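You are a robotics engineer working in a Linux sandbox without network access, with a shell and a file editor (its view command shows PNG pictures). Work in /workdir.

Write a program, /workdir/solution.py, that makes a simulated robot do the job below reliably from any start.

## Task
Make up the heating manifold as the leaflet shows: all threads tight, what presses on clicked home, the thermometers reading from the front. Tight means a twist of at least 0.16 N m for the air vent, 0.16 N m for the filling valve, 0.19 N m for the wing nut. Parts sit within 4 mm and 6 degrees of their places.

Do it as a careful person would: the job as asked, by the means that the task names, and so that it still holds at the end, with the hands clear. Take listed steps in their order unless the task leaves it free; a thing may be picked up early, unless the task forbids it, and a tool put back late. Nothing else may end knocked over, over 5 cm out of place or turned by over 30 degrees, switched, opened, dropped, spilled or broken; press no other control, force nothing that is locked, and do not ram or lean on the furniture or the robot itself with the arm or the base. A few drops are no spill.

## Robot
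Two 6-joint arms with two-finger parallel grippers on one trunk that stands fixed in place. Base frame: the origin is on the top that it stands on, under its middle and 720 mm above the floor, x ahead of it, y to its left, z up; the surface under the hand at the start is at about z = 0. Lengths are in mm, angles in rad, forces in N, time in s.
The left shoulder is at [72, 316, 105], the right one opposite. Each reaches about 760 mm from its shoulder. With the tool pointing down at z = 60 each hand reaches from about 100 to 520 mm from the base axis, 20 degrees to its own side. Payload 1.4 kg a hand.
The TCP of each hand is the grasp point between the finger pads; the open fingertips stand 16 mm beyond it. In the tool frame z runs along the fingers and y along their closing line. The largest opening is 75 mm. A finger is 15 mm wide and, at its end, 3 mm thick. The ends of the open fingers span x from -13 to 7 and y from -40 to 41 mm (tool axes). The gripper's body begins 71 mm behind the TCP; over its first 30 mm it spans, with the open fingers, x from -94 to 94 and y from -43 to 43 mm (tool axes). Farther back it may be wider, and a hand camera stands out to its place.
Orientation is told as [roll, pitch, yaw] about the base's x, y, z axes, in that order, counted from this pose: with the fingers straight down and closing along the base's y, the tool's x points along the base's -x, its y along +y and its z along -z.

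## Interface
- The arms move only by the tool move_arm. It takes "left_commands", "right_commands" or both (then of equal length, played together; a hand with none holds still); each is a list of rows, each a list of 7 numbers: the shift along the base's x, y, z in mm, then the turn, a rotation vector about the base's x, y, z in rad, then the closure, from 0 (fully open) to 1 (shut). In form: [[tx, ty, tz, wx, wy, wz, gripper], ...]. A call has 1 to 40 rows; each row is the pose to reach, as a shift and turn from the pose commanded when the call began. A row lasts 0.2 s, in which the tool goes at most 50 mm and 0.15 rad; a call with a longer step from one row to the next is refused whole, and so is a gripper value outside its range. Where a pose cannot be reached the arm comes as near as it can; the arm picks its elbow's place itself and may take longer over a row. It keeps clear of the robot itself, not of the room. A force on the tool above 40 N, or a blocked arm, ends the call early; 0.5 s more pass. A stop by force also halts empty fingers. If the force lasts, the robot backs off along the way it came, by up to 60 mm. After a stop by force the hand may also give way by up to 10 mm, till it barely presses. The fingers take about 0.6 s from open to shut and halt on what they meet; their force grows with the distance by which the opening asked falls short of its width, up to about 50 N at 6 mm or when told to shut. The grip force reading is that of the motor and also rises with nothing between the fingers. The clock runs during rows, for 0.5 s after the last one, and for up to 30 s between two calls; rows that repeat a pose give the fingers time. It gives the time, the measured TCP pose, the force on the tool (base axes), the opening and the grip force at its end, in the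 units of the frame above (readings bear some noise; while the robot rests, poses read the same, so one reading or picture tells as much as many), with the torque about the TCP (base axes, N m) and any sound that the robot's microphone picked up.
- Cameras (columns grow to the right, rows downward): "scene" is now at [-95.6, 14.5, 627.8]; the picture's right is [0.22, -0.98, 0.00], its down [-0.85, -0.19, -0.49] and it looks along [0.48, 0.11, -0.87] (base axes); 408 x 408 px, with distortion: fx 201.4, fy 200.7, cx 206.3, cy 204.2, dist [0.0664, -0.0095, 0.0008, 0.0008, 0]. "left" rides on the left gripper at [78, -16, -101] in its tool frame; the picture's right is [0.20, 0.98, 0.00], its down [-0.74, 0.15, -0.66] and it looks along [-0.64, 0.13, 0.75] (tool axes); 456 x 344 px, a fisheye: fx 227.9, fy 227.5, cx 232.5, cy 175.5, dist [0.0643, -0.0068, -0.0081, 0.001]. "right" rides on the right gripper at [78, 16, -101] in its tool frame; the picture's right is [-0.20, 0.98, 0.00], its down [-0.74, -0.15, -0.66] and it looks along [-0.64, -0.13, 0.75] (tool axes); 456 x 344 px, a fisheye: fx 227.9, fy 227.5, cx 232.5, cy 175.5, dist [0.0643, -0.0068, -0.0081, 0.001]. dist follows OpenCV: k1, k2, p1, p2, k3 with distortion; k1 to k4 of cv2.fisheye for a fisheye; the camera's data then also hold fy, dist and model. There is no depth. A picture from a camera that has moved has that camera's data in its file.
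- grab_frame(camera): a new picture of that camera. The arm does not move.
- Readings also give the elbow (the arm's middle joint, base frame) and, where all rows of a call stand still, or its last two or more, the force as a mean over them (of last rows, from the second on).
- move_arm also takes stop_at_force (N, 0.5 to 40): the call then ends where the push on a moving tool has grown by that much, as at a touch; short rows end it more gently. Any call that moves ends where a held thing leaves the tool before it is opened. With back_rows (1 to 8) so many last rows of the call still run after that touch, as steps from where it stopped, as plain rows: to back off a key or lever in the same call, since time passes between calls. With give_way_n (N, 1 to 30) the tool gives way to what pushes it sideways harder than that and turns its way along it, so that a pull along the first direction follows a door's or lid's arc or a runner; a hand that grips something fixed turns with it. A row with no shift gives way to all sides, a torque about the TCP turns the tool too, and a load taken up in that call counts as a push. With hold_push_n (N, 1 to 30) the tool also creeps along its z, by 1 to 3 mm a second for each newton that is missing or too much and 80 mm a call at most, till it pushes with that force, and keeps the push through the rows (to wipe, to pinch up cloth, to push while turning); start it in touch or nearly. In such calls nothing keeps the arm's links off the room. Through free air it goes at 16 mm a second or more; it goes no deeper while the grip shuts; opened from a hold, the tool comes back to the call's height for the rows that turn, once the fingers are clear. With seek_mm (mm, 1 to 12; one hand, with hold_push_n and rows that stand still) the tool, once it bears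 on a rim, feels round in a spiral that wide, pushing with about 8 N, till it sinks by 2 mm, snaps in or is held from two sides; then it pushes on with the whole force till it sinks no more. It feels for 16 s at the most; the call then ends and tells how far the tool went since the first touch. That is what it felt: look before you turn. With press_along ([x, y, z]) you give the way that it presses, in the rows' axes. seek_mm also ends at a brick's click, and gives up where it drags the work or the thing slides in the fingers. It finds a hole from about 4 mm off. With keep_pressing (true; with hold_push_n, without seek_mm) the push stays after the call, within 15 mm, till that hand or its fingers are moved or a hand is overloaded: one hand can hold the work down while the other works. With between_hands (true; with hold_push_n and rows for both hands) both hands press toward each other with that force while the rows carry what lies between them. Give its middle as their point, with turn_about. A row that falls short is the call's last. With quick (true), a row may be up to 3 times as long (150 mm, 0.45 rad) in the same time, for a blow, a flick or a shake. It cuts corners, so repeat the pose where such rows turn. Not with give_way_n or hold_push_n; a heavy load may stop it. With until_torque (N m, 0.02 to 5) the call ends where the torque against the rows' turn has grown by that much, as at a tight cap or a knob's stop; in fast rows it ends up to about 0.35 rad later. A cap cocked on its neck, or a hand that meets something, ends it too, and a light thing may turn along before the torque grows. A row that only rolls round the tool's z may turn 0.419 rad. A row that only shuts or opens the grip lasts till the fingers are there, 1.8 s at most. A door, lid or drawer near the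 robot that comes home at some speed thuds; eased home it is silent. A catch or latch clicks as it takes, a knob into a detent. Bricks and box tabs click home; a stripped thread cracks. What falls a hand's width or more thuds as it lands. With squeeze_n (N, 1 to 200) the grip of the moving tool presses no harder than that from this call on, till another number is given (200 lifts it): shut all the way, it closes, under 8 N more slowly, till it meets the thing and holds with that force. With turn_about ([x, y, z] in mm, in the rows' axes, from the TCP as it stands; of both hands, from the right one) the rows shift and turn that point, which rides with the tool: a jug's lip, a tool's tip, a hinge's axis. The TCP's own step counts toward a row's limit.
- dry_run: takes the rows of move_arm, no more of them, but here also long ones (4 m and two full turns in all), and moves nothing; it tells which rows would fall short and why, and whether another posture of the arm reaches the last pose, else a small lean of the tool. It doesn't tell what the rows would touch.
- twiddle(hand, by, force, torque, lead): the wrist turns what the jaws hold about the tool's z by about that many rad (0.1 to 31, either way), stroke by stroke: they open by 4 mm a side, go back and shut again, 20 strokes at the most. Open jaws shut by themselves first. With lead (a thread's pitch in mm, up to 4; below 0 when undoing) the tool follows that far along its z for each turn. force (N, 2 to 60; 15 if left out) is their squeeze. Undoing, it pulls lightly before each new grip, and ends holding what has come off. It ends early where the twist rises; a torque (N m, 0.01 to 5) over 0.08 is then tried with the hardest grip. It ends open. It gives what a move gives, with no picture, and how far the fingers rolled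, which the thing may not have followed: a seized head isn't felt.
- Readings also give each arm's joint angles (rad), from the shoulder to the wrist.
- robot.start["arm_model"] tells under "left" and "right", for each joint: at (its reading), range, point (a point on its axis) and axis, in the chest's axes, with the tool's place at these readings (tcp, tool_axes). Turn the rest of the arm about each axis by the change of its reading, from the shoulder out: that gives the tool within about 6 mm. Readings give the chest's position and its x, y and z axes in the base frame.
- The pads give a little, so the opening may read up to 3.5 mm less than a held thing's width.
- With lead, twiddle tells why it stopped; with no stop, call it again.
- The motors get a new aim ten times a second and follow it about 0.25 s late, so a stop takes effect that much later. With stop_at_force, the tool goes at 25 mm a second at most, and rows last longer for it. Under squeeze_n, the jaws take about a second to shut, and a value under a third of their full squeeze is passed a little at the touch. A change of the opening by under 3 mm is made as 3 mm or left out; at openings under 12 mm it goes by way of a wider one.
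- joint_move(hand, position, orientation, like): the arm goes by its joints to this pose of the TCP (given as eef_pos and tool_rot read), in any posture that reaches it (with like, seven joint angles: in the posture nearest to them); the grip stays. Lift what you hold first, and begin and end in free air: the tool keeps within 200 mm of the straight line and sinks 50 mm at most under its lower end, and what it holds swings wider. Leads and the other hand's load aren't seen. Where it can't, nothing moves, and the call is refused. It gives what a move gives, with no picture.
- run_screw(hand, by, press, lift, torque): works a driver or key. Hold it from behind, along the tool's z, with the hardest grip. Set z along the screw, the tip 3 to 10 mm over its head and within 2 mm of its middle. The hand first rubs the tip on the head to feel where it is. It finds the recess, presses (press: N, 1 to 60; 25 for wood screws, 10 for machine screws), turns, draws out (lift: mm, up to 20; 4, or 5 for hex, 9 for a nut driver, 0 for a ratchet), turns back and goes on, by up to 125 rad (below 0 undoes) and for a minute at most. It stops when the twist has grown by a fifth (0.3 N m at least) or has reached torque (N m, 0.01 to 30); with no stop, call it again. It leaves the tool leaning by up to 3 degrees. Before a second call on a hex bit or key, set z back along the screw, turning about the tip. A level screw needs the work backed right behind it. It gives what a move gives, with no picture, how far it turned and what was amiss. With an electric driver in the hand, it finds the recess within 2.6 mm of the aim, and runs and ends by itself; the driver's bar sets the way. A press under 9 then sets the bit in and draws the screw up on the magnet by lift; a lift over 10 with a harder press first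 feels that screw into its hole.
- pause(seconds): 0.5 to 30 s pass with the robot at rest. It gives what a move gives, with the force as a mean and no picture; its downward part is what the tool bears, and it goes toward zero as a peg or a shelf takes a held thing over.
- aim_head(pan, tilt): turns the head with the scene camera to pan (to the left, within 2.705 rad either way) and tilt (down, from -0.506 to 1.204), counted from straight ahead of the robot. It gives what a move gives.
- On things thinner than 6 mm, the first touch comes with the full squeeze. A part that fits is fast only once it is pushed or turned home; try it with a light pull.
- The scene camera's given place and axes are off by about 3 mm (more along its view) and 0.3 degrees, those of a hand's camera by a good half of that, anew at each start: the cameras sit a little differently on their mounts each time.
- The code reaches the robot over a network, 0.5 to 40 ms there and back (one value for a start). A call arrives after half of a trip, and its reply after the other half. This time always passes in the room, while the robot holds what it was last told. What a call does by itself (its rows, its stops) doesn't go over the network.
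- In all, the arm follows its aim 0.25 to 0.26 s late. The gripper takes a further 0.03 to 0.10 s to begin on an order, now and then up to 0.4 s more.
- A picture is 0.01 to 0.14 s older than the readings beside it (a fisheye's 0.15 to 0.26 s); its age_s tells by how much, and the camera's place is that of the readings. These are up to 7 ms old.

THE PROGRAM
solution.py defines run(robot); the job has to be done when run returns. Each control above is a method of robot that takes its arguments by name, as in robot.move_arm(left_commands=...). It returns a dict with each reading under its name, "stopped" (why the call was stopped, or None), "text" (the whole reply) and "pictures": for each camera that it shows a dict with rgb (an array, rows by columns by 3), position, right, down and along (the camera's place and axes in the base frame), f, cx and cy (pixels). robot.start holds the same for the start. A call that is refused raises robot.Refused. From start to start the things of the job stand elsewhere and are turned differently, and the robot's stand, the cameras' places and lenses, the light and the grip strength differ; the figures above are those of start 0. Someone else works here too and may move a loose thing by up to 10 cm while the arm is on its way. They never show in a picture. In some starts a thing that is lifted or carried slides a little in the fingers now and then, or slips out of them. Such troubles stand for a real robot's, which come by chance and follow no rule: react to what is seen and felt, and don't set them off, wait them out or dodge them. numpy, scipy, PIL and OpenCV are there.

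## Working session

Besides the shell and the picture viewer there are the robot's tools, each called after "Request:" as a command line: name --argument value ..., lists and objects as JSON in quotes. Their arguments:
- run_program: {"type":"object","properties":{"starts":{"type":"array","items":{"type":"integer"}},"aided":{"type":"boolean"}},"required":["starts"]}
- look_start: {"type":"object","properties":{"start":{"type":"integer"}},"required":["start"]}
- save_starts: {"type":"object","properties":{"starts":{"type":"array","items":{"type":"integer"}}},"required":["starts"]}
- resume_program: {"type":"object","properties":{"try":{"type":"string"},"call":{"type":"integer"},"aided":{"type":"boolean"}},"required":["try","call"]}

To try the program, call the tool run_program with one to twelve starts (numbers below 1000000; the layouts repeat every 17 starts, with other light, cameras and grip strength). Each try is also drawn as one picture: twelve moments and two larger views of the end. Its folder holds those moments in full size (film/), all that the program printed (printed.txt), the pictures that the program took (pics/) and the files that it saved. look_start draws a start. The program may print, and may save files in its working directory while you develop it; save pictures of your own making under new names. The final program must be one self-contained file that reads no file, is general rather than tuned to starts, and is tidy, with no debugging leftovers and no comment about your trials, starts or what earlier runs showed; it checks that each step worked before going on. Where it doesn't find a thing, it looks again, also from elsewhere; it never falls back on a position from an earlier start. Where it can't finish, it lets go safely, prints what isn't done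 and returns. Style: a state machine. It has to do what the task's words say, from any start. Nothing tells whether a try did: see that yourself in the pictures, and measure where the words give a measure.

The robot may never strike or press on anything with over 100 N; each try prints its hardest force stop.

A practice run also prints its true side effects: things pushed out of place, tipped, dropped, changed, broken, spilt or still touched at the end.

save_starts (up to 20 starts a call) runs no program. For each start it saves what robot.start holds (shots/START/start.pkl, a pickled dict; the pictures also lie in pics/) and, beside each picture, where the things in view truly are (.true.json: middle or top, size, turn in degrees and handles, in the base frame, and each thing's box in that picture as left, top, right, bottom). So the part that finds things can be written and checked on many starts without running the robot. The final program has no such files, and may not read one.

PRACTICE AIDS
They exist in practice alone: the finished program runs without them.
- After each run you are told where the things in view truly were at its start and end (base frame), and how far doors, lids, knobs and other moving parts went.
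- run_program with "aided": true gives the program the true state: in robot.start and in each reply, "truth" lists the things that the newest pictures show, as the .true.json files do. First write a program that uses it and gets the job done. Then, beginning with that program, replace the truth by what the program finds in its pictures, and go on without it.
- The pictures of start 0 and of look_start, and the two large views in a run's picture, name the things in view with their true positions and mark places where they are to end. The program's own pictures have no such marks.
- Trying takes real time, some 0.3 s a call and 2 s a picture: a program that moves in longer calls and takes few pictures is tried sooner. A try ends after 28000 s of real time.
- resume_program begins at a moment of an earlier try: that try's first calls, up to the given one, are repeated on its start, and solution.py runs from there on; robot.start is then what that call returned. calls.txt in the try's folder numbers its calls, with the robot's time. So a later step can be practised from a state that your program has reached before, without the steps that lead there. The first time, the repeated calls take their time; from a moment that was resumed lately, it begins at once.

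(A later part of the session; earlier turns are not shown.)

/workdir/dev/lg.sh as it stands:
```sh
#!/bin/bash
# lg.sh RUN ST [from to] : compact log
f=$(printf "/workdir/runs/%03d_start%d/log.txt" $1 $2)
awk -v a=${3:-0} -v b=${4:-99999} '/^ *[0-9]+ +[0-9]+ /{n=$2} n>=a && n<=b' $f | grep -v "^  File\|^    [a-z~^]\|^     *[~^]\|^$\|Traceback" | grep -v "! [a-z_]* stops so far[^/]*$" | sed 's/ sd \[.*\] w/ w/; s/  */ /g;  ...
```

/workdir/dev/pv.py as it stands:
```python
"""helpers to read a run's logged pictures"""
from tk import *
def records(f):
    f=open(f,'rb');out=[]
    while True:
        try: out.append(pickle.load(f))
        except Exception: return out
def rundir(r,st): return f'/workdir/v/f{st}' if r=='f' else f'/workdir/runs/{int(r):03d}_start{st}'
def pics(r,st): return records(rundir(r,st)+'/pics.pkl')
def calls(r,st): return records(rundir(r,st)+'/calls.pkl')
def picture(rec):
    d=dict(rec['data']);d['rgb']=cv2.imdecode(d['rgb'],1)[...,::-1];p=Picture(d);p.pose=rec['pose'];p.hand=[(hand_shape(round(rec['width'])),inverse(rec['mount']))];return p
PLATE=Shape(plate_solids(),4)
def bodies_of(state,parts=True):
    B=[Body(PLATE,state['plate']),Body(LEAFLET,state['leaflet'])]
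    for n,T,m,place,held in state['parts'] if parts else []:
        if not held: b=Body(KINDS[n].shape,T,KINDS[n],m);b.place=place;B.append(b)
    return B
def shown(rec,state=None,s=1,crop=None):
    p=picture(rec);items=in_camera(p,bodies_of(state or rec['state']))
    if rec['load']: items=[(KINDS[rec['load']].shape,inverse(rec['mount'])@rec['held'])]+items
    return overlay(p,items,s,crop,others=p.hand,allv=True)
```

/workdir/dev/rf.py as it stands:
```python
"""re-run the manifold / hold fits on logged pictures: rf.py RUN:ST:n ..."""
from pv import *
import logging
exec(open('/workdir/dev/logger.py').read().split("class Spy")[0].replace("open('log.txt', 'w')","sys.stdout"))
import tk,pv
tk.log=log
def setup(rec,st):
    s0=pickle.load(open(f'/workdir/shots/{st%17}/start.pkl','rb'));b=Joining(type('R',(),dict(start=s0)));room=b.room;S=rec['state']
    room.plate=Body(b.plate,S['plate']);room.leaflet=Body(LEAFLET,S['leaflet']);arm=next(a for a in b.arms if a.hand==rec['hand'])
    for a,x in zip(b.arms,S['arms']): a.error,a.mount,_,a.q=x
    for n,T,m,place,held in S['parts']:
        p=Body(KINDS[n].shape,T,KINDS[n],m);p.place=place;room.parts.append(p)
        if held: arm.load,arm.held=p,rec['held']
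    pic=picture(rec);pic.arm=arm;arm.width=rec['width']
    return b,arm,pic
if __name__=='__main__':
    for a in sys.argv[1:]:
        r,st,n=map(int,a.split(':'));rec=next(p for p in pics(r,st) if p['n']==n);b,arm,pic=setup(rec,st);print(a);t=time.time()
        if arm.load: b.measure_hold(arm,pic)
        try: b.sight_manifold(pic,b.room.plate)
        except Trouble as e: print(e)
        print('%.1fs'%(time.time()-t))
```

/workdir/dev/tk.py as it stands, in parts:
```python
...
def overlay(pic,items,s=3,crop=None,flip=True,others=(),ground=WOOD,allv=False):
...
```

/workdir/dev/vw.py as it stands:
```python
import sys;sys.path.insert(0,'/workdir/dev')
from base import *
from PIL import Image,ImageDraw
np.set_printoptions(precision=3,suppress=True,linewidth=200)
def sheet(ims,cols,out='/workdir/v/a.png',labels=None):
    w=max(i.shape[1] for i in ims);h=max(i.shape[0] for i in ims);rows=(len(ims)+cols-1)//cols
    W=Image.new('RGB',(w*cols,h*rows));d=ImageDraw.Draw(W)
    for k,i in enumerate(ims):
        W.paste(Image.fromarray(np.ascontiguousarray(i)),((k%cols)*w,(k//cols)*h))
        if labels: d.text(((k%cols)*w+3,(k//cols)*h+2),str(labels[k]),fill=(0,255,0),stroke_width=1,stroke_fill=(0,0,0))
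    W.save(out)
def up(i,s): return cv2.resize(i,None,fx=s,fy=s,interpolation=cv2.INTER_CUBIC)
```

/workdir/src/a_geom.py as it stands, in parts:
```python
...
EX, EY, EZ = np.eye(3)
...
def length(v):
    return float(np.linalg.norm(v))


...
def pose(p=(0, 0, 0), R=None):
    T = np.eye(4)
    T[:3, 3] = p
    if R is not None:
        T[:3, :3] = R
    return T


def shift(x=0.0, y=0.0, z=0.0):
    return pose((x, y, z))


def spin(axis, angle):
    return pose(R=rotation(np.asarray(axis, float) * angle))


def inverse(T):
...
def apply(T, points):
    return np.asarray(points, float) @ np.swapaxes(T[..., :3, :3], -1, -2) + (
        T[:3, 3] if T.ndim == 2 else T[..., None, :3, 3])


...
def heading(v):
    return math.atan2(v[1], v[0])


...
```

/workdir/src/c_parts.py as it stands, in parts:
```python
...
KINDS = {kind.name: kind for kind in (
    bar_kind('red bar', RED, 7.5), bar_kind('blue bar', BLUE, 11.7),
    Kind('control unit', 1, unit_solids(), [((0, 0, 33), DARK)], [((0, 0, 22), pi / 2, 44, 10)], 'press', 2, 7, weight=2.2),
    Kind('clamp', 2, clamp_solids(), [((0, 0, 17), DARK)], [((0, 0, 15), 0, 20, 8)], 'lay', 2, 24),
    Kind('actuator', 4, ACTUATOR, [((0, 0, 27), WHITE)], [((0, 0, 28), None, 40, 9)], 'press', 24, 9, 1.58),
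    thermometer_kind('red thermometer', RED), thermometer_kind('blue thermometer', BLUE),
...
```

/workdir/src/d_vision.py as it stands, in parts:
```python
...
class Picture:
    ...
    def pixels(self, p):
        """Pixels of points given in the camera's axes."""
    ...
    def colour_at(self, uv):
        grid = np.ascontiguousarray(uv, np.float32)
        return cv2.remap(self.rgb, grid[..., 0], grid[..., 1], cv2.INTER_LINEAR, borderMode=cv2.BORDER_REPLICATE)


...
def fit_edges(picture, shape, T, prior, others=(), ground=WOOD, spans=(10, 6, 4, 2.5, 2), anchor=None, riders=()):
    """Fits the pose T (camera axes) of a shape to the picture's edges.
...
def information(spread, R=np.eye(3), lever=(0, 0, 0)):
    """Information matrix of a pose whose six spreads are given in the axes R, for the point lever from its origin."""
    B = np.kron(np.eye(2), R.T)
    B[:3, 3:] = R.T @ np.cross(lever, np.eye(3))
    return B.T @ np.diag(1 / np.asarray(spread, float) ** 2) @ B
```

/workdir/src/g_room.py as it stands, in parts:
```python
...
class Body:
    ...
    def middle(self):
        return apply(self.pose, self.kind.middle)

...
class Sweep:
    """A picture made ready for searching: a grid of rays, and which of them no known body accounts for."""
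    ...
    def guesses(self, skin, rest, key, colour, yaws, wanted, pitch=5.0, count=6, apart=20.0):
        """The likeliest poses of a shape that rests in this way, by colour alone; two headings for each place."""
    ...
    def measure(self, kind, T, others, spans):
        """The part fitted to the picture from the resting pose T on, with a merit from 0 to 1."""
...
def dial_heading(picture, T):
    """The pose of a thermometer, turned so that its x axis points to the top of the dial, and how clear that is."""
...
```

View /workdir/v/b2.png

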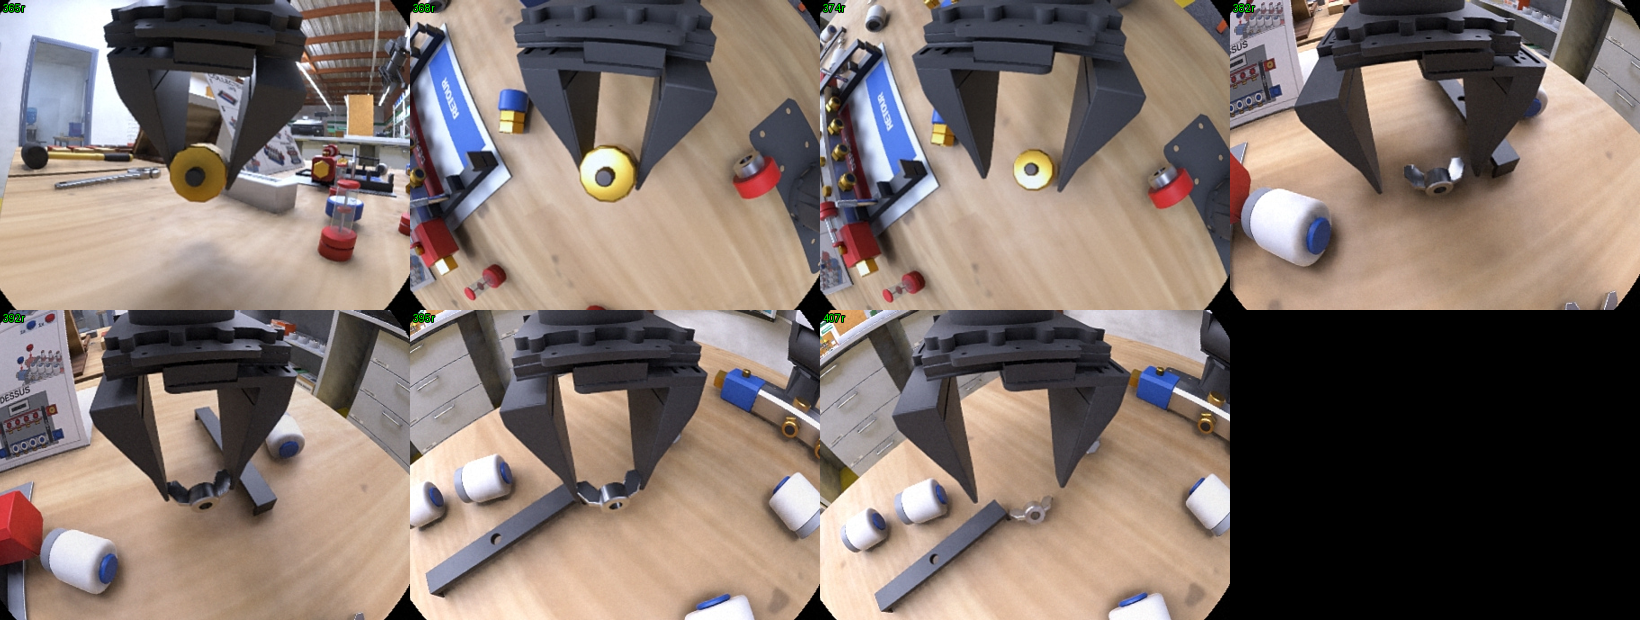

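```bash
cd /workdir; for s in 0 4 6 2; do echo == $s; W=140 dev/lg.sh 14 $s | awk '/PLAN clamp/{f=1} /checkpoint/{f=0} f' | grep "SEEN\|lowered\|SEEK\|eased\|seated\|steered"; done; for s in 0 4; do W=140 dev/lg.sh 14 $s | grep "seated [rb].* bar"; done; cd dev; python3 - <<'E'
from pv import *
for st,n in ((0,246),(4,211),(2,218)): print([(p['n'],p['load']) for p in pics(14,st) if n-14<p['n']<=n])
E
```

```text
== 0
 372 233 SEEN part-seat [3.3 -0.0 45.8|.056 -.085 -.004]
 376 235 SEEN part-seat [1.4 -0.7 30.6|.035 -.047 -.003]
 379 236 steered [-0.3 0.2 -0.0|-.028 .026 .003]
 384 238 lowered [-1.8 -0.1 3.4|.008 .014 -.001] force [-1.95 -1.22 3.06]
 384 239 SEEN part-seat [2.2 0.1 3.0|.011 .034 -.008]
 391 242 eased [2.0 0.8 4.0|.013 .032 -.007] F [0.49 0.3 -0.35] M [0.01 0.03 0] w 19.2
 391 243 SEEN part-seat [2.2 0.2 3.0|.011 .035 -.008]
 396 246 seated clamp sup .663 n 73.6 in plate [-0.4 -120.0 46.9|-.005 .007 -.001]
== 4
 354 196 SEEN part-seat [3.0 -1.2 42.3|.012 -.108 -.013]
 358 198 SEEN part-seat [1.8 -1.4 30.5|.010 -.070 -.009]
 362 201 steered [-0.8 0.3 -0.0|-.015 .043 -.002]
 367 203 lowered [-1.0 -1.2 3.8|.012 .010 -.001] force [-2.16 -0.07 3.79]
 367 204 SEEN part-seat [-1.0 -0.2 4.2|.013 .016 -.001]
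 374 207 eased [-1.1 -0.5 5.7|.010 .015 -.002] F [-0.51 -0.13 -0.76] M [0.02 -0.02 -0.02] w 19.1
 374 208 SEEN part-seat [-0.9 -0.2 4.0|.014 .015 -.001]
 380 211 seated clamp sup .732 n 60.8 in plate [-0.2 -120.3 47.2|.013 .008 3.138]
== 6
 411 230 SEEN part-seat [-0.0 3.2 43.8|.044 -.103 .012]
 415 232 SEEN part-seat [-0.8 2.3 28.4|.024 -.067 .008]
 422 235 steered [-.133 .016 -0 -.012 .057 .001]
 427 237 lowered [-0.5 0.9 25.3|.000 -.021 .002] force [-3.24 -1.22 14.6]
 427 238 SEEN part-seat [0.5 -1.1 26.8|.003 -.022 -.004]
 446 239 SEEK 19 [0.5 -2.1 27.7|.015 -.011 -.011] F [0.09 -0.07 8.9] M [0.04 -0.03 -0.04] w 19.1
 446 240 SEEN part-seat [0.1 -0.7 26.8|.018 -.007 -.009]
 465 241 SEEK 19.2 [-1.1 -0.3 26.8|-.001 -.024 -.010] F [0.54 0.33 8.5] M [0.03 -0.06 0.02] w 19.1
 465 242 SEEN part-seat [0.5 -1.5 27.0|-.003 -.031 -.014]
 471 245 eased [-1.5 0.5 28.2|-.018 -.017 -.010] F [-0.33 -1.86 2.33] M [-0.01 -0.04 -0.01] w 19.1
 471 246 SEEN part-seat [-2.0 0.0 26.7|-.022 -.012 -.017]
 476 249 seated clamp sup .568 n 52.6 in plate [0.2 -118.5 45.4|-.004 -.020 .032]
== 2
 306 200 SEEN part-seat [1.7 2.4 50.8|.040 -.136 .012]
 309 202 SEEN part-seat [1.1 1.4 30.3|.019 -.093 .015]
 319 208 steered [-0.1 -1.1 -0.0|-.011 .069 -.000]
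 324 210 lowered [-1.3 1.9 2.7|-.005 -.020 .004] force [-2.21 -0.63 3.41]
 324 211 SEEN part-seat [-0.5 0.2 2.7|-.001 -.008 -.004]
 329 214 eased [-0.8 0.1 4.0|-.003 -.009 -.002] F [0.11 0.32 -0.38] M [-0.01 0 0] w 19
 329 215 SEEN part-seat [-0.3 0.2 2.4|-.001 -.014 -.005]
 333 218 seated clamp sup .797 n 92.8 in plate [-0.0 -119.0 45.9|-.007 -.042 -.021]
 300 187 seated red bar sup .901 n 232 in plate [55.0 -0.2 19.0|.000 -.004 -.001]
 346 218 seated blue bar sup .945 n 285 in plate [-54.9 -0.8 18.7|.001 -.004 -.004]
 268 150 seated red bar sup .843 n 300 in plate [54.7 -0.2 19.2|.004 .004 -.001]
 330 181 seated blue bar sup .709 n 164 in plate [-55.7 -0.8 19.6|-.004 .009 .003]
[(233, 'clamp'), (235, 'clamp'), (239, 'clamp'), (243, 'clamp'), (246, None)]
[(198, 'clamp'), (204, 'clamp'), (208, 'clamp'), (211, None)]
[(211, 'clamp'), (215, 'clamp'), (218, None)]
```

```bash
cd /workdir/dev; cat tk.py | sed -n 1,64p | grep -n "^def " ; cat > t31.py <<'E'
from rf import *
ims=[];lab=[]
for r,st in ((13,6),(13,1),(13,4),(14,0),(14,2),(14,6),(14,4)):
  out=[]
  for rec in pics(r,st):
    if rec['state'] is None or rec['state']['plate'] is None: continue
    C=[(n,T,h) for n,T,m,pl,h in rec['state']['parts'] if 'thermo' in n and (h and rec['load']==n or not h and length(T[:3,3]-rec['pose'][:3,3])<260)]
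    if not C: continue
    pic=picture(rec)
    for n,T,h in C:
        if h: T=rec['pose']@inverse(rec['mount'])@rec['held']
        k=KINDS[n];fit=fit_edges(pic,k.shape,inverse(pic.pose)@T,information([5,5,5,.03,.03,.03]),pic.hand,spans=(10,7,4,2.5,2))
        if fit.support<.8 or fit.count<25: continue
        T=pic.pose@fit.pose;D,c=dial_heading(pic,T);out.append('%d%s%s d%d:%.0f/%.2f'%(rec['n'],n[0],'H'*h,length(fit.pose[:3,3]),np.degrees(heading(D[:3,0])),c))
        if len(ims)<24 and (h or rec['n']>130) and rec['n']%2==0:
            g=np.linspace(22,-22,160);X,Y=np.meshgrid(g,g,indexing='ij');uv=pic.pixels(apply(inverse(pic.pose)@D,np.stack([X,Y,0*X+26.1],-1)))
            ims.append(pic.colour_at(uv).clip(0,255).astype(np.uint8));lab.append('%d:%d:%d'%(r,st,rec['n']))
  print(r,st,' '.join(out))
sheet(ims,8,labels=lab)
E
python3 t31.py
```

```text
6:def log(*a): pass
8:def overlay(pic,items,s=3,crop=None,flip=True,others=(),ground=WOOD,allv=False):
24:def bundle(make,P,free,views,iters=3,span=2.5,spacing=2.0,verbose=True,ground=WOOD,pstd=3.0):
62:def render(p,bodies):
13 6 92r d226:11/0.28 127r d158:9/0.55 133r d163:10/0.56 167r d226:10/0.51 174r d234:10/0.48 180r d232:9/0.15 293r d181:10/0.60 293b d222:23/0.51 295r d157:10/0.61 295b d205:23/0.38 300rH d149:10/0.57 300b d217:23/0.47 303rH d150:13/0.62 305rH d149:13/0.63 348b d172:23/0.54 356b d169:23/0.47
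13 1 221r d241:15/0.29 223r d228:15/0.44 231r d223:16/0.25 234r d223:16/0.32 236r d223:16/0.25 296r d178:16/0.60 296b d195:36/0.54 298r d156:15/0.56 298b d175:36/0.40 304rH d151:15/0.53 304b d198:35/0.36 334b d202:35/0.33 337b d201:35/0.36 344b d242:35/0.51 346b d223:36/0.53 350b d242:35/0.53
13 4 102b d241:-8/0.64 102r d230:11/0.58 404r d173:11/0.20 404b d138:-68/0.44 406r d151:12/0.26 406b d113:-38/0.53 412b d124:-38/0.29 417r d247:11/0.17 417b d177:-7/0.15 420r d248:10/0.13 420b d176:84/0.20 423r d241:11/0.27 423b d203:-8/0.45 425r d214:10/0.33 425b d175:-2/0.00 432b d201:-8/0.64 435r d249:11/0.16 435b d184:-8/0.62 442b d198:-8/0.62 445b d186:-9/0.22 447b d171:-157/0.16 453b d182:-8/0.29 456b d257:-9/0.42
14 0 251b d213:2/0.19 263b d232:1/0.48 268b d247:1/0.55 271b d227:1/0.54 273b d197:1/0.49 279b d225:1/0.39 315r d211:25/0.58 315b d225:-1/0.00 317r d177:25/0.35 322r d207:25/0.63 322b d221:2/0.00 355r d184:25/0.60 355b d171:1/0.54 357r d156:26/0.63 357b d145:1/0.56 362rH d148:25/0.61 362b d170:0/0.45 365rH d148:33/0.61 367rH d148:34/0.65 367b d255:1/0.53 371rH d149:34/0.63 371b d250:1/0.52 373rH d149:34/0.64 373b d249:1/0.51 378rH d149:34/0.63 378b d247:1/0.58 381r d149:35/0.67 381b d248:1/0.59
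14 2 84r d257:12/0.61 260b d205:15/0.44 262b d189:15/0.36 268b d202:15/0.43 295b d247:16/0.57 297b d230:15/0.55 303b d246:16/0.57 306rH d148:9/0.60 308rH d147:9/0.59 316rH d147:10/0.59 318rH d147:9/0.60 320rH d147:11/0.61 330rH d147:11/0.60 350b d185:16/0.14 355b d215:15/0.64 359b d242:-6/0.17 365b d245:2/0.25
14 6 356r d197:10/0.47 356b d213:22/0.28 358r d177:10/0.25 358b d191:23/0.24 368r d190:10/0.51 368b d201:114/0.20 400r d181:10/0.56 400b d224:23/0.52 402r d155:10/0.59 402b d204:23/0.39 407rH d149:10/0.57 407b d217:23/0.59 410rH d149:12/0.60 412rH d149:12/0.62 420rH d149:12/0.60 422rH d149:12/0.63 424rH d149:12/0.61 434rH d149:12/0.61 441b d175:23/0.60 449b d174:23/0.61
14 4 216r d245:-138/0.10 216b d178:-9/0.26 218b d163:-100/0.15 223r d224:-136/0.11 223b d160:-8/0.25 380b d177:-7/0.54 388b d168:-9/0.57 418r d172:11/0.22 418b d137:-38/0.32 420r d153:11/0.25 420b d114:-68/0.31 426b d133:-62/0.16 431r d237:10/0.11 431b d202:-8/0.62 433r d210:10/0.09 433b d171:1/0.00 439b d199:-8/0.64 442b d202:-8/0.59 448b d213:-8/0.61 451b d202:-9/0.27 453b d187:-114/0.13 458b d196:-10/0.28
```

View /workdir/v/a.png

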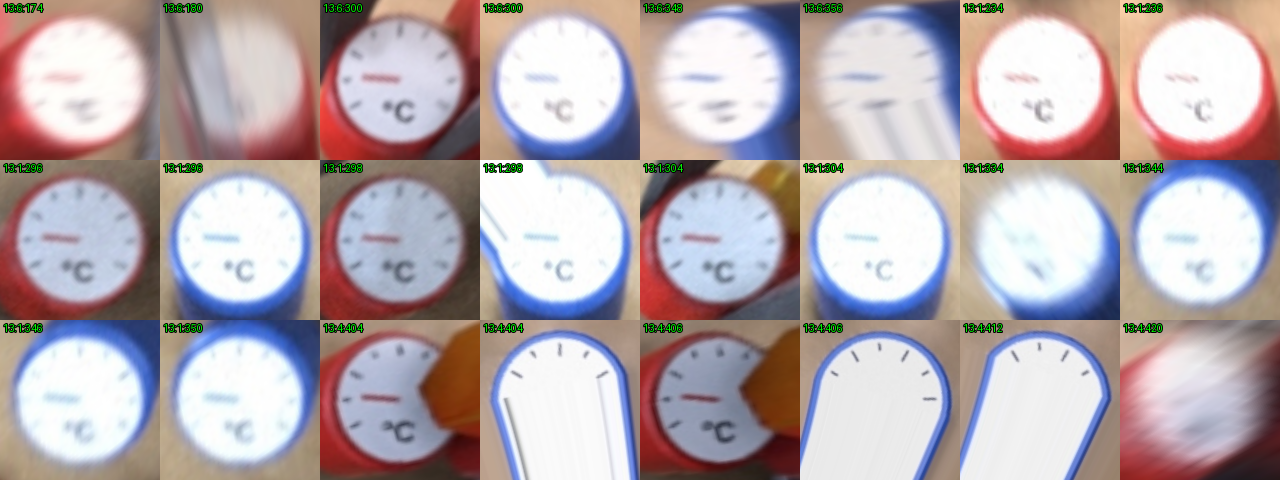

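```bash
cd /workdir/dev; cat t26.py; sed -n 8,61p tk.py
```

```text
"""t26.py RUN:ST:n:kind ... close crops raw + fitted"""
from rf import *
ims=[];ims2=[]
for a in sys.argv[1:]:
    r,st,n,name=a.split(':');r,st,n=int(r),int(st),int(n)
    rec=next(p for p in pics(r,st) if p['n']==n);b,arm,pic=setup(rec,st);tcp=(pic.pose@inverse(rec['mount']))[:3,3]
    part=min((p for p in b.room.parts if name in p.kind.name),key=lambda p:length(p.middle-tcp))
    if part is arm.load or (rec['load'] and name in rec['load']):
        part=arm.load or part;arm.load=part;arm.held=rec['held'];b.measure_hold(arm,pic);T=inverse(arm.mount)@arm.held
    else:
        f=Sweep(pic,[]).measure(part.kind,part.pose,pic.hand+in_camera(pic,b.room.bodies(part)),WIDE_SPANS);T=inverse(pic.pose)@f.pose
    c=pic.pixels(apply(T,part.kind.middle));w=int(os.environ.get('R',55));crop=(c[0]-w,c[1]-w,c[0]+w,c[1]+w);s=int(os.environ.get('S',3))
    ims.append(overlay(pic,[],s,crop));ims2.append(overlay(pic,[(part.shape,T)],s,crop,others=pic.hand,allv=True))
sheet(ims+ims2,len(ims))
def overlay(pic,items,s=3,crop=None,flip=True,others=(),ground=WOOD,allv=False):
    im=up(pic.rgb.astype(np.uint8),s).copy();UV=[]
    for sh,T in items:
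        oth=[x for x in items if x[0] is not sh or x[1] is not T]+list(others)
        if allv:
            point,along,fa,fb,solid=sh.edges();sg=point-inverse(T)[:3,3];idx=np.nonzero((fa*sg).sum(1)*(fb*sg).sum(1)<0)[0]
            p=apply(T,point[idx]);d,_=first_hit([(sh,T)]+oth,unit(p));idx=idx[d>np.linalg.norm(p,axis=1)-1.5]
        else: idx=outline(pic,sh,T,oth,ground)[0]
        uv=pic.pixels(apply(T,sh.edges()[0][idx]));UV.append(uv)
        for u,v in (uv+0.5)*s-0.5: cv2.circle(im,(int(round(u)),int(round(v))),1 if s>2 else 0,(0,255,0),-1)
    if crop is not None:
        if np.isscalar(crop):
            c=pic.pixels(apply(items[0][1],items[0][0].corners.mean(0)));crop=(c[0]-crop,c[1]-crop,c[0]+crop,c[1]+crop)
        x0,y0,x1,y1=[int(v) for v in crop];P=400
        im=cv2.copyMakeBorder(im,P*s,P*s,P*s,P*s,cv2.BORDER_CONSTANT)[(y0+P)*s:(y1+P)*s,(x0+P)*s:(x1+P)*s]
    return im[::-1,::-1] if flip and pic.fisheye else im
def bundle(make,P,free,views,iters=3,span=2.5,spacing=2.0,verbose=True,ground=WOOD,pstd=3.0):
    """views: list of dict(pic,T,prior,others,anchor)"""
    P=dict(P);P0=dict(P)
    for it in range(iters):
        cache={}
        def get(arg):
            if arg not in cache:
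                mk=(lambda Q:make(Q)) if arg is None else (lambda Q:make(Q,*arg))
                sh=Shape(mk(P),spacing);E=sh.edges();D=[]
                for k in free:
                    Q=dict(P);Q[k]+=1e-5;e=Shape(mk(Q),spacing).edges()[0]
                    if len(e)!=len(E[0]): Q[k]-=2e-5;e=Shape(mk(Q),spacing).edges()[0];D.append((E[0]-e)/1e-5 if len(e)==len(E[0]) else 0*E[0])
                    else: D.append((e-E[0])/1e-5)
                cache[arg]=sh,E,np.array(D)
            return cache[arg]
        n=len(free);H=np.eye(n)/pstd**2;g=np.array([P0[k]-P[k] for k in free])/pstd**2;res=[]
        for v in views:
            sh,E,D=get(v.get('arg'));pic=v['pic'];sp=span if it==iters-1 or span<3 else span
            f=fit_edges(pic,sh,v['T'],v['prior'],v.get('others',()),v.get('ground',ground),spans=(sp,sp),anchor=v.get('anchor'));v['T']=T=f.pose;v['fit']=f
            if f.count<6: continue
            idx,normal,found,q,inner,outer=f.edges
            p=apply(T,E[0][idx]);uv=pic.pixels(p);miss=((found-uv)*normal).sum(1)
            rate=np.stack([((pic.pixels(p+0.1*e)-uv)*normal).sum(1)/0.1 for e in np.eye(3)],1)
            J=np.c_[rate,np.cross(p-T[:3,3],rate)];K=np.einsum('knj,nj->nk',D[:,idx],rate@T[:3,:3])
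            w=q/(1+(miss/(0.4*sp))**2)**2/0.25
            A=np.linalg.inv(J.T@(J*w[:,None])+v['prior']);B=K.T@(J*w[:,None]);gj=J.T@(w*miss)-v['prior']@difference(T,v.get('anchor',T))
            H+=K.T@(K*w[:,None])-B@A@B.T;g+=K.T@(w*miss)-B@A@gj;res.append(np.c_[miss,q,inner,outer])
        C=np.linalg.inv(H);d=C@g
        for k,x in zip(free,d): P[k]+=x
    res=np.vstack(res)
    if verbose:
        print(', '.join(f'{k}={P[k]:.2f}({s:.2f})' for k,s in zip(free,np.sqrt(np.diag(C)))))
        for a,b in sorted({(int(a),int(b)) for a,b in res[:,2:]}):
            m=res[(res[:,2]==a)&(res[:,3]==b)&(res[:,1]>0.1),0]
            if len(m)>30: print('  %d/%d n=%d med %.2f mad %.2f;'%(a,b,len(m),np.median(m),1.48*np.median(np.abs(m-np.median(m)))),end='')
        print()
    return P
COL={WOOD:(205,172,140),RED:(190,35,30),BLUE:(40,80,200),BRASS:(200,160,60),WHITE:(235,235,235),DARK:(45,45,48),STEEL:(185,185,188),GREY:(120,120,122),HAND:(35,35,35),HOLE:(120,120,120),ANY:(170,120,170)}
```

```bash
cd /workdir/dev; cat > t32.py <<'E'
from rf import *
ims=[];lab=[]
for a in sys.argv[1:]:
    r,st,n=map(int,a.split(':'));rec=next(p for p in pics(r,st) if p['n']==n);pic=picture(rec);k=KINDS['wing nut']
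    C=[T for nm,T,m,pl,h in rec['state']['parts'] if nm=='wing nut' and not h];T=min(C,key=lambda T:length(T[:3,3]-rec['pose'][:3,3])) if C else None
    if rec['load']: T=rec['pose']@inverse(rec['mount'])@rec['held']
    uv=pic.pixels(apply(inverse(pic.pose)@T,k.middle));x,y=np.clip(uv.astype(int),55,(400,288));ims.append(up(pic.rgb[y-55:y+55,x-55:x+55].astype(np.uint8),3)[::-1,::-1]);lab.append(a)
sheet(ims,5,labels=lab)
E
python3 t32.py 14:0:401 14:0:406 14:0:409 14:0:416 14:0:422 14:0:438 14:0:452 14:0:460 14:0:465 14:0:471 14:0:474 14:0:481 14:0:486 14:2:382 14:2:395
```

```text
(no output)
```

View /workdir/v/a.png

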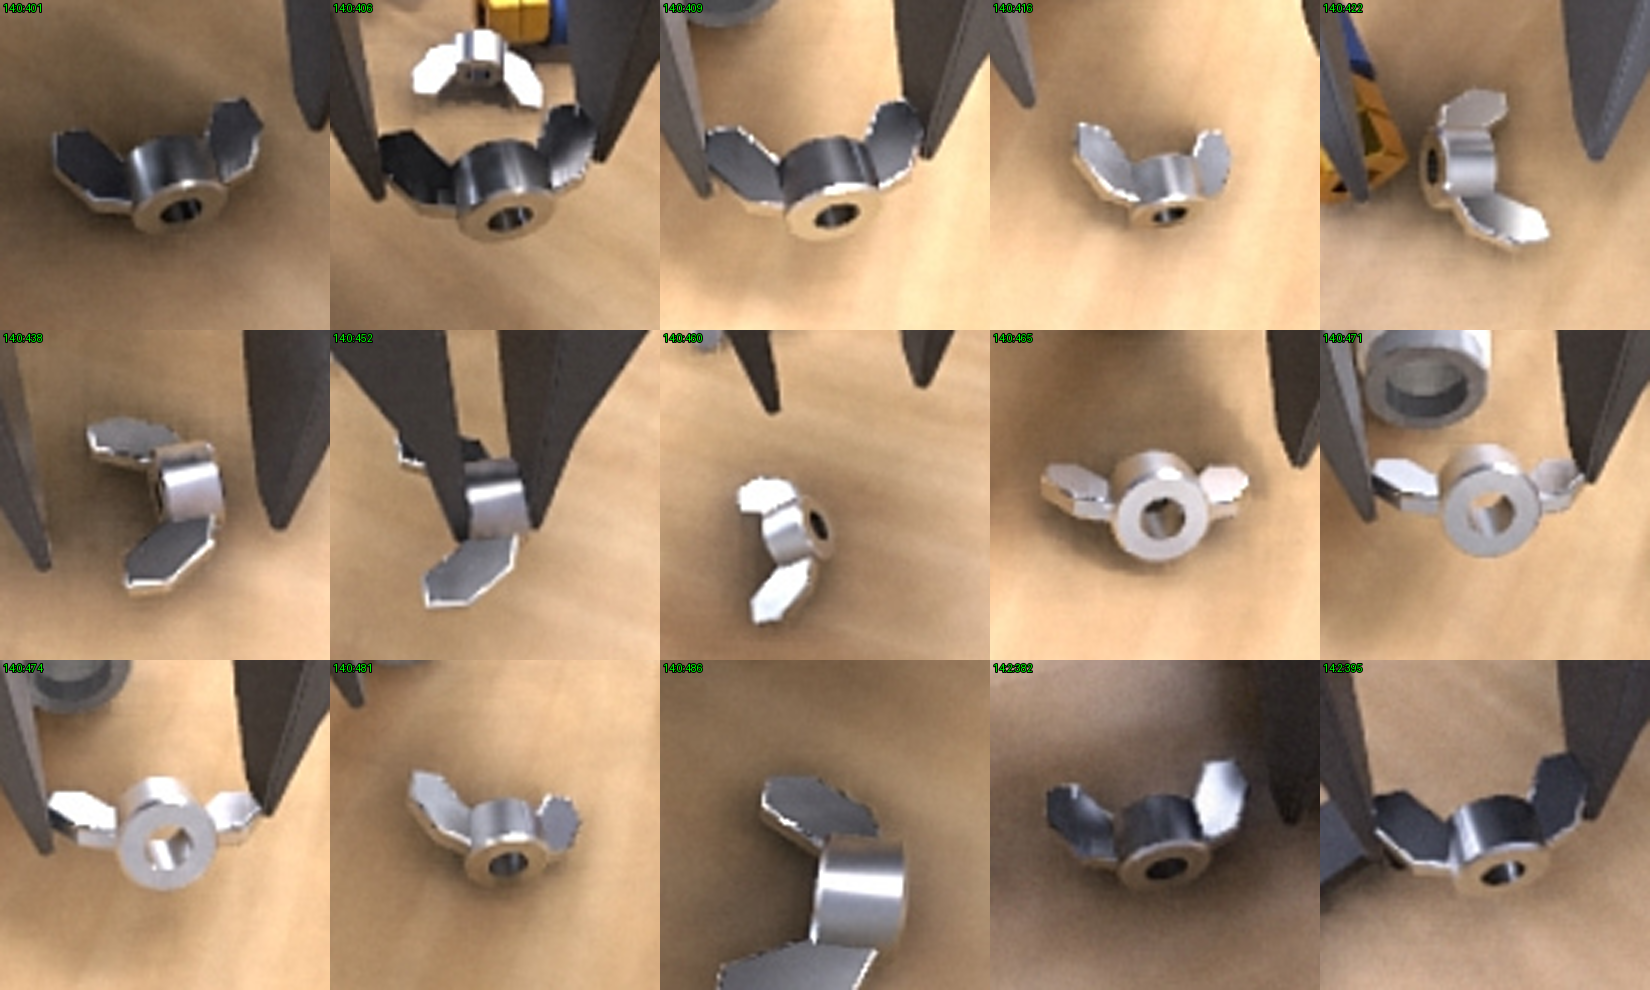

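```bash
cd /workdir/dev; cat > t33.py <<'E'
from rf import *
ims=[];lab=[];k=KINDS['wing nut']
for a in sys.argv[1:]:
    r,st,n=map(int,a.split(':'));rec=next(p for p in pics(r,st) if p['n']==n);pic=picture(rec)
    T0=min([T for nm,T,m,pl,h in rec['state']['parts'] if nm=='wing nut' and not h],key=lambda T:length(T[:3,3]-rec['pose'][:3,3]));m0=apply(T0,k.middle)
    sw=Sweep(pic,[]);F=[]
    for T in sw.guesses(k.skin,k.rests[1],*k.keys[0],np.arange(0,2*pi,pi/12),lambda p:np.linalg.norm(p-m0,axis=1)<40,pitch=3,count=3,apart=8):
        for roll in (0,-.33,.33): F.append(sw.measure(k,T@spin(EZ,roll),pic.hand,(7,4,2.5,2)))
    F.sort(key=lambda f:-f.fit.support*f.fit.count);f=F[0]
    print(a,' | '.join('sup %.2f n %.0f mer %.2f roll %.2f pitch %.2f z %.1f'%(f.fit.support,f.fit.count,f.merit,math.asin(f.pose[2,1]),math.asin(f.pose[2,2]),f.middle[2]) for f in F[:2]))
    T=inverse(pic.pose)@f.pose;c=pic.pixels(apply(T,k.middle));w=45;ims.append(overlay(pic,[(k.shape,T)],4,(c[0]-w,c[1]-w,c[0]+w,c[1]+w),others=pic.hand,allv=True));lab.append(a)
sheet(ims,4,labels=lab)
E
python3 t33.py 14:0:401 14:0:416 14:0:422 14:0:438 14:0:460 14:0:465 14:0:481 14:2:407; cd ..; W=150 dev/lg.sh 14 0 401 495 | grep "grip\|set down\|hold"
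```

```text
14:0:401 sup 0.74 n 43 mer 0.49 roll -0.06 pitch -0.02 z 7.2 | sup 0.72 n 43 mer 0.46 roll -0.04 pitch -0.00 z 7.5
14:0:416 sup 0.72 n 34 mer 0.48 roll 0.26 pitch 0.03 z 8.4 | sup 0.68 n 32 mer 0.41 roll 0.30 pitch -0.00 z 8.7
14:0:422 sup 0.57 n 32 mer 0.26 roll 0.27 pitch -0.01 z 8.7 | sup 0.56 n 28 mer 0.25 roll 0.21 pitch -0.02 z 8.4
14:0:438 sup 0.79 n 46 mer 0.58 roll 0.37 pitch 0.00 z 9.3 | sup 0.78 n 46 mer 0.57 roll 0.36 pitch 0.01 z 9.0
14:0:460 sup 0.54 n 25 mer 0.22 roll -0.00 pitch 0.00 z 8.6 | sup 0.55 n 24 mer 0.26 roll 0.08 pitch -0.00 z 8.2
14:0:465 sup 0.45 n 26 mer 0.16 roll 0.15 pitch -0.00 z 8.4 | sup 0.42 n 24 mer 0.13 roll 0.25 pitch 0.00 z 8.3
14:0:481 sup 0.70 n 34 mer 0.42 roll 0.33 pitch -0.00 z 7.7 | sup 0.47 n 24 mer 0.18 roll 0.12 pitch 0.01 z 7.6
14:2:407 sup 0.35 n 16 mer 0.08 roll -0.29 pitch 0.01 z 8.5 | sup 0.33 n 15 mer 0.07 roll -0.02 pitch -0.00 z 8.4
 722 404 grip wing nut miss [0.2 0.8 -0.0|-.012 -.016 -.007] above .653 off [-1.0 0.4 0.6|.021 .005 .003] width 42.5 of 44 50.4
 724 406 hold wing nut sup .658 n 31.5 moved [0.8 -0.3 -0.7|-.001 .008 -.001] w 42.5
 727 409 hold wing nut sup .676 n 32.4 moved [-0.4 -0.3 0.4|-.002 -.015 .001] w 42.5
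 735 413 set down wing nut miss [-0.4 0.0 -0.0|-.008 -.003 .003] above 2.69 force [-2.5 -0.01 7.52]
 767 431 grip wing nut miss [5.2 -0.7 -0.0|-.014 -.037 .007] above 11.3 off [-24.3 3.0 2.8|-.002 -.145 -.022] width 0 of 24 38.6
 796 450 grip wing nut miss [0.3 0.3 0.0|.014 -.041 .013] above -.122 off [-0.4 1.0 -0.4|.016 -.043 -.010] width 11.6 of 24 50.1
 798 452 hold wing nut sup .494 n 15.2 moved [-15.8 0.5 28.6|-.005 -.266 -.001] w 11.6
 800 455 hold wing nut sup .566 n 17.4 moved [-13.7 0.9 23.4|-.010 -.040 .000] w 11.6
 806 457 set down wing nut miss [1.9 -2.9 -0.0|-.004 .006 -.008] above 1.09 force [-0.83 -0.25 -0.01]
 826 469 grip wing nut miss [0.6 0.6 -0.0|-.001 .008 -.006] above 3.2 off [-0.8 1.5 3.0|-.006 -.004 .006] width 42.2 of 44 50
 828 471 hold wing nut sup 0.64 n 30.3 moved [-0.4 -0.5 -1.5|-.001 .114 .007] w 42.2
 830 474 hold wing nut sup 0.6 n 25.9 moved [-0.0 0.1 -7.6|-.003 .288 .001] w 42.2
 841 478 set down wing nut miss [1.1 -1.2 -0.0|.006 .015 .060] above 5.22 force [-1.74 0.8 9.32]
 861 490 grip wing nut miss [-0.0 -0.9 -0.0|.002 .051 .014] above -0.62 off [-0.0 -1.3 -0.7|-.043 .028 -.004] width 0 of 44 38.4
```

View /workdir/v/a.png

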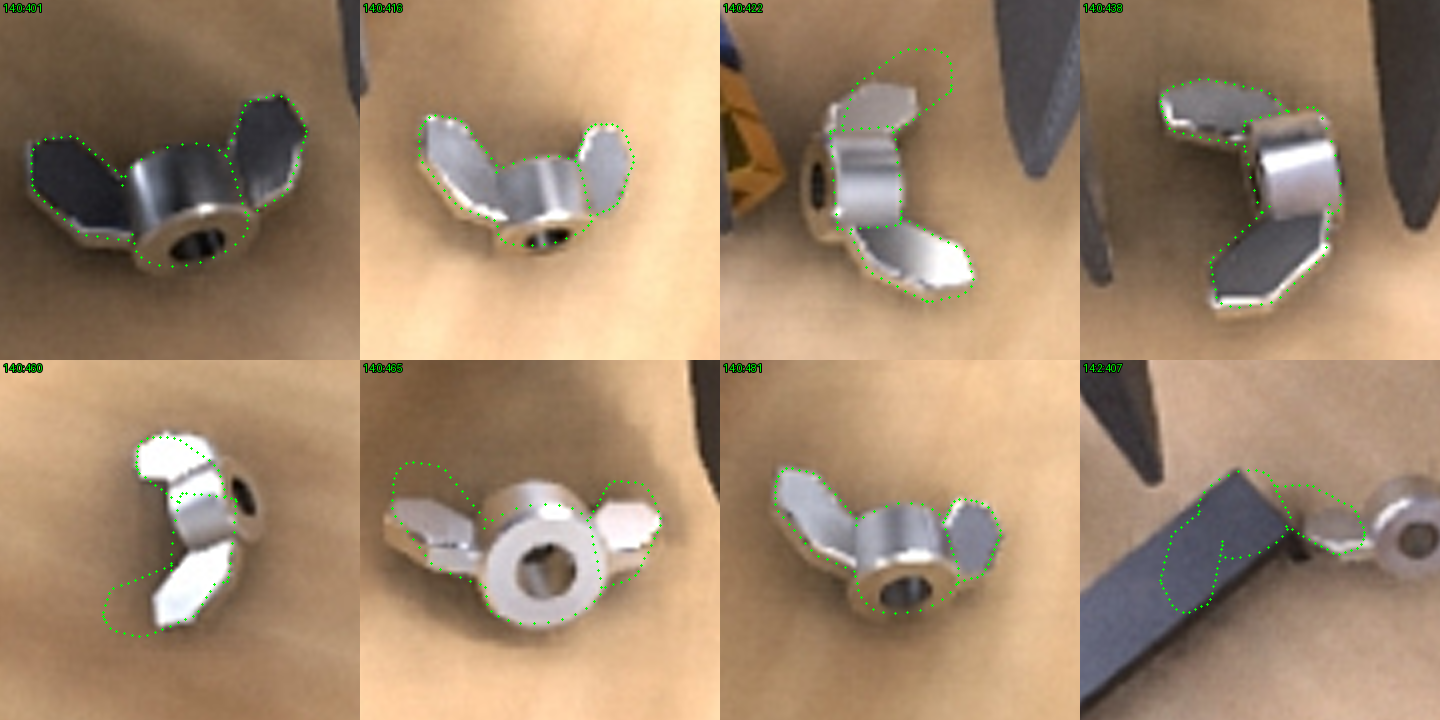

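```bash
cd /workdir/dev; cat > t33.py <<'E'
from rf import *
ims=[];lab=[];k=KINDS['wing nut']
def rest(lean,roll):
    T=spin(EY,lean)@spin(EZ,roll)@shift(z=-k.middle[2]);return shift(z=-apply(T,k.shape.corners)[:,2].min())@T
R=[rest(pi/2,0),rest(pi/2,.33),rest(pi/2,-.33),rest(2.14,0),np.eye(4)]
for a in sys.argv[1:]:
    r,st,n=map(int,a.split(':'));rec=next(p for p in pics(r,st) if p['n']==n);pic=picture(rec)
    T0=min([T for nm,T,m,pl,h in rec['state']['parts'] if nm=='wing nut' and not h],key=lambda T:length(T[:3,3]-rec['pose'][:3,3]));m0=apply(T0,k.middle)
    sw=Sweep(pic,[]);F=[];t=time.time()
    for j,Rj in enumerate(R):
      for T in sw.guesses(k.skin,Rj,*k.keys[0],np.arange(0,2*pi,pi/18),lambda p:np.linalg.norm(p-m0,axis=1)<40,pitch=2,count=2,apart=4):
        f=sw.measure(k,T,pic.hand,(5,3,2.5,2));f.j=j;F.append(f)
    F.sort(key=lambda f:-f.merit);f=F[0];G=[f]+[g for g in F if g.j!=f.j][:1]
    print(a,' | '.join('r%d sup %.2f n %.0f mer %.2f roll %.2f pitch %.2f z %.1f'%(f.j,f.fit.support,f.fit.count,f.merit,math.asin(f.pose[2,1]),math.asin(f.pose[2,2]),f.middle[2]) for f in G),'%.1fs'%(time.time()-t))
    T=inverse(pic.pose)@f.pose;c=pic.pixels(apply(T,k.middle));w=42;ims.append(overlay(pic,[(k.shape,T)],3,(c[0]-w,c[1]-w,c[0]+w,c[1]+w),others=pic.hand,allv=True));lab.append(a)
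sheet(ims,6,labels=lab)
E
python3 t33.py 14:0:399 14:0:401 14:0:416 14:0:420 14:0:422 14:0:438 14:0:460 14:0:463 14:0:465 14:0:481 14:0:484 14:2:407
```

```text
14:0:399 r0 sup 0.85 n 42 mer 0.68 roll -0.03 pitch 0.00 z 8.7 | r2 sup 0.85 n 42 mer 0.68 roll -0.07 pitch 0.00 z 8.5 0.5s
14:0:401 r2 sup 0.74 n 43 mer 0.49 roll -0.09 pitch -0.00 z 6.8 | r1 sup 0.70 n 42 mer 0.44 roll 0.02 pitch 0.02 z 10.0 0.5s
14:0:416 r0 sup 0.77 n 36 mer 0.56 roll 0.31 pitch 0.00 z 8.6 | r1 sup 0.76 n 36 mer 0.54 roll 0.33 pitch -0.00 z 8.7 0.5s
14:0:420 r2 sup 0.55 n 26 mer 0.27 roll -0.25 pitch 0.00 z 8.4 | r0 sup 0.54 n 26 mer 0.25 roll 0.00 pitch -0.00 z 8.5 0.5s
14:0:422 r3 sup 0.63 n 32 mer 0.33 roll -0.00 pitch -0.57 z 6.7 | r1 sup 0.57 n 29 mer 0.26 roll 0.46 pitch -0.01 z 8.7 0.5s
14:0:438 r1 sup 0.80 n 47 mer 0.61 roll 0.36 pitch -0.00 z 8.1 | r0 sup 0.80 n 46 mer 0.59 roll 0.36 pitch 0.01 z 9.0 0.6s
14:0:460 r3 sup 0.74 n 31 mer 0.50 roll 0.01 pitch -0.57 z 5.7 | r0 sup 0.58 n 25 mer 0.29 roll 0.08 pitch -0.00 z 8.2 0.5s
14:0:463 r3 sup 0.57 n 25 mer 0.30 roll -0.00 pitch -0.57 z 7.2 | r1 sup 0.46 n 22 mer 0.18 roll 0.24 pitch 0.00 z 8.5 0.5s
14:0:465 r0 sup 0.51 n 29 mer 0.20 roll 0.14 pitch 0.01 z 8.2 | r3 sup 0.44 n 23 mer 0.16 roll -0.00 pitch -0.57 z 7.6 0.5s
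14:0:481 r1 sup 0.68 n 32 mer 0.40 roll 0.36 pitch -0.01 z 8.6 | r0 sup 0.55 n 27 mer 0.26 roll 0.31 pitch 0.01 z 7.6 0.5s
14:0:484 r0 sup 0.91 n 33 mer 0.57 roll 0.17 pitch -0.02 z 8.1 | r1 sup 0.82 n 29 mer 0.52 roll 0.46 pitch 0.01 z 8.5 0.5s
14:2:407 r2 sup 0.38 n 17 mer 0.10 roll -0.36 pitch -0.00 z 8.4 | r0 sup 0.30 n 14 mer 0.05 roll -0.01 pitch 0.00 z 8.6 0.5s
```

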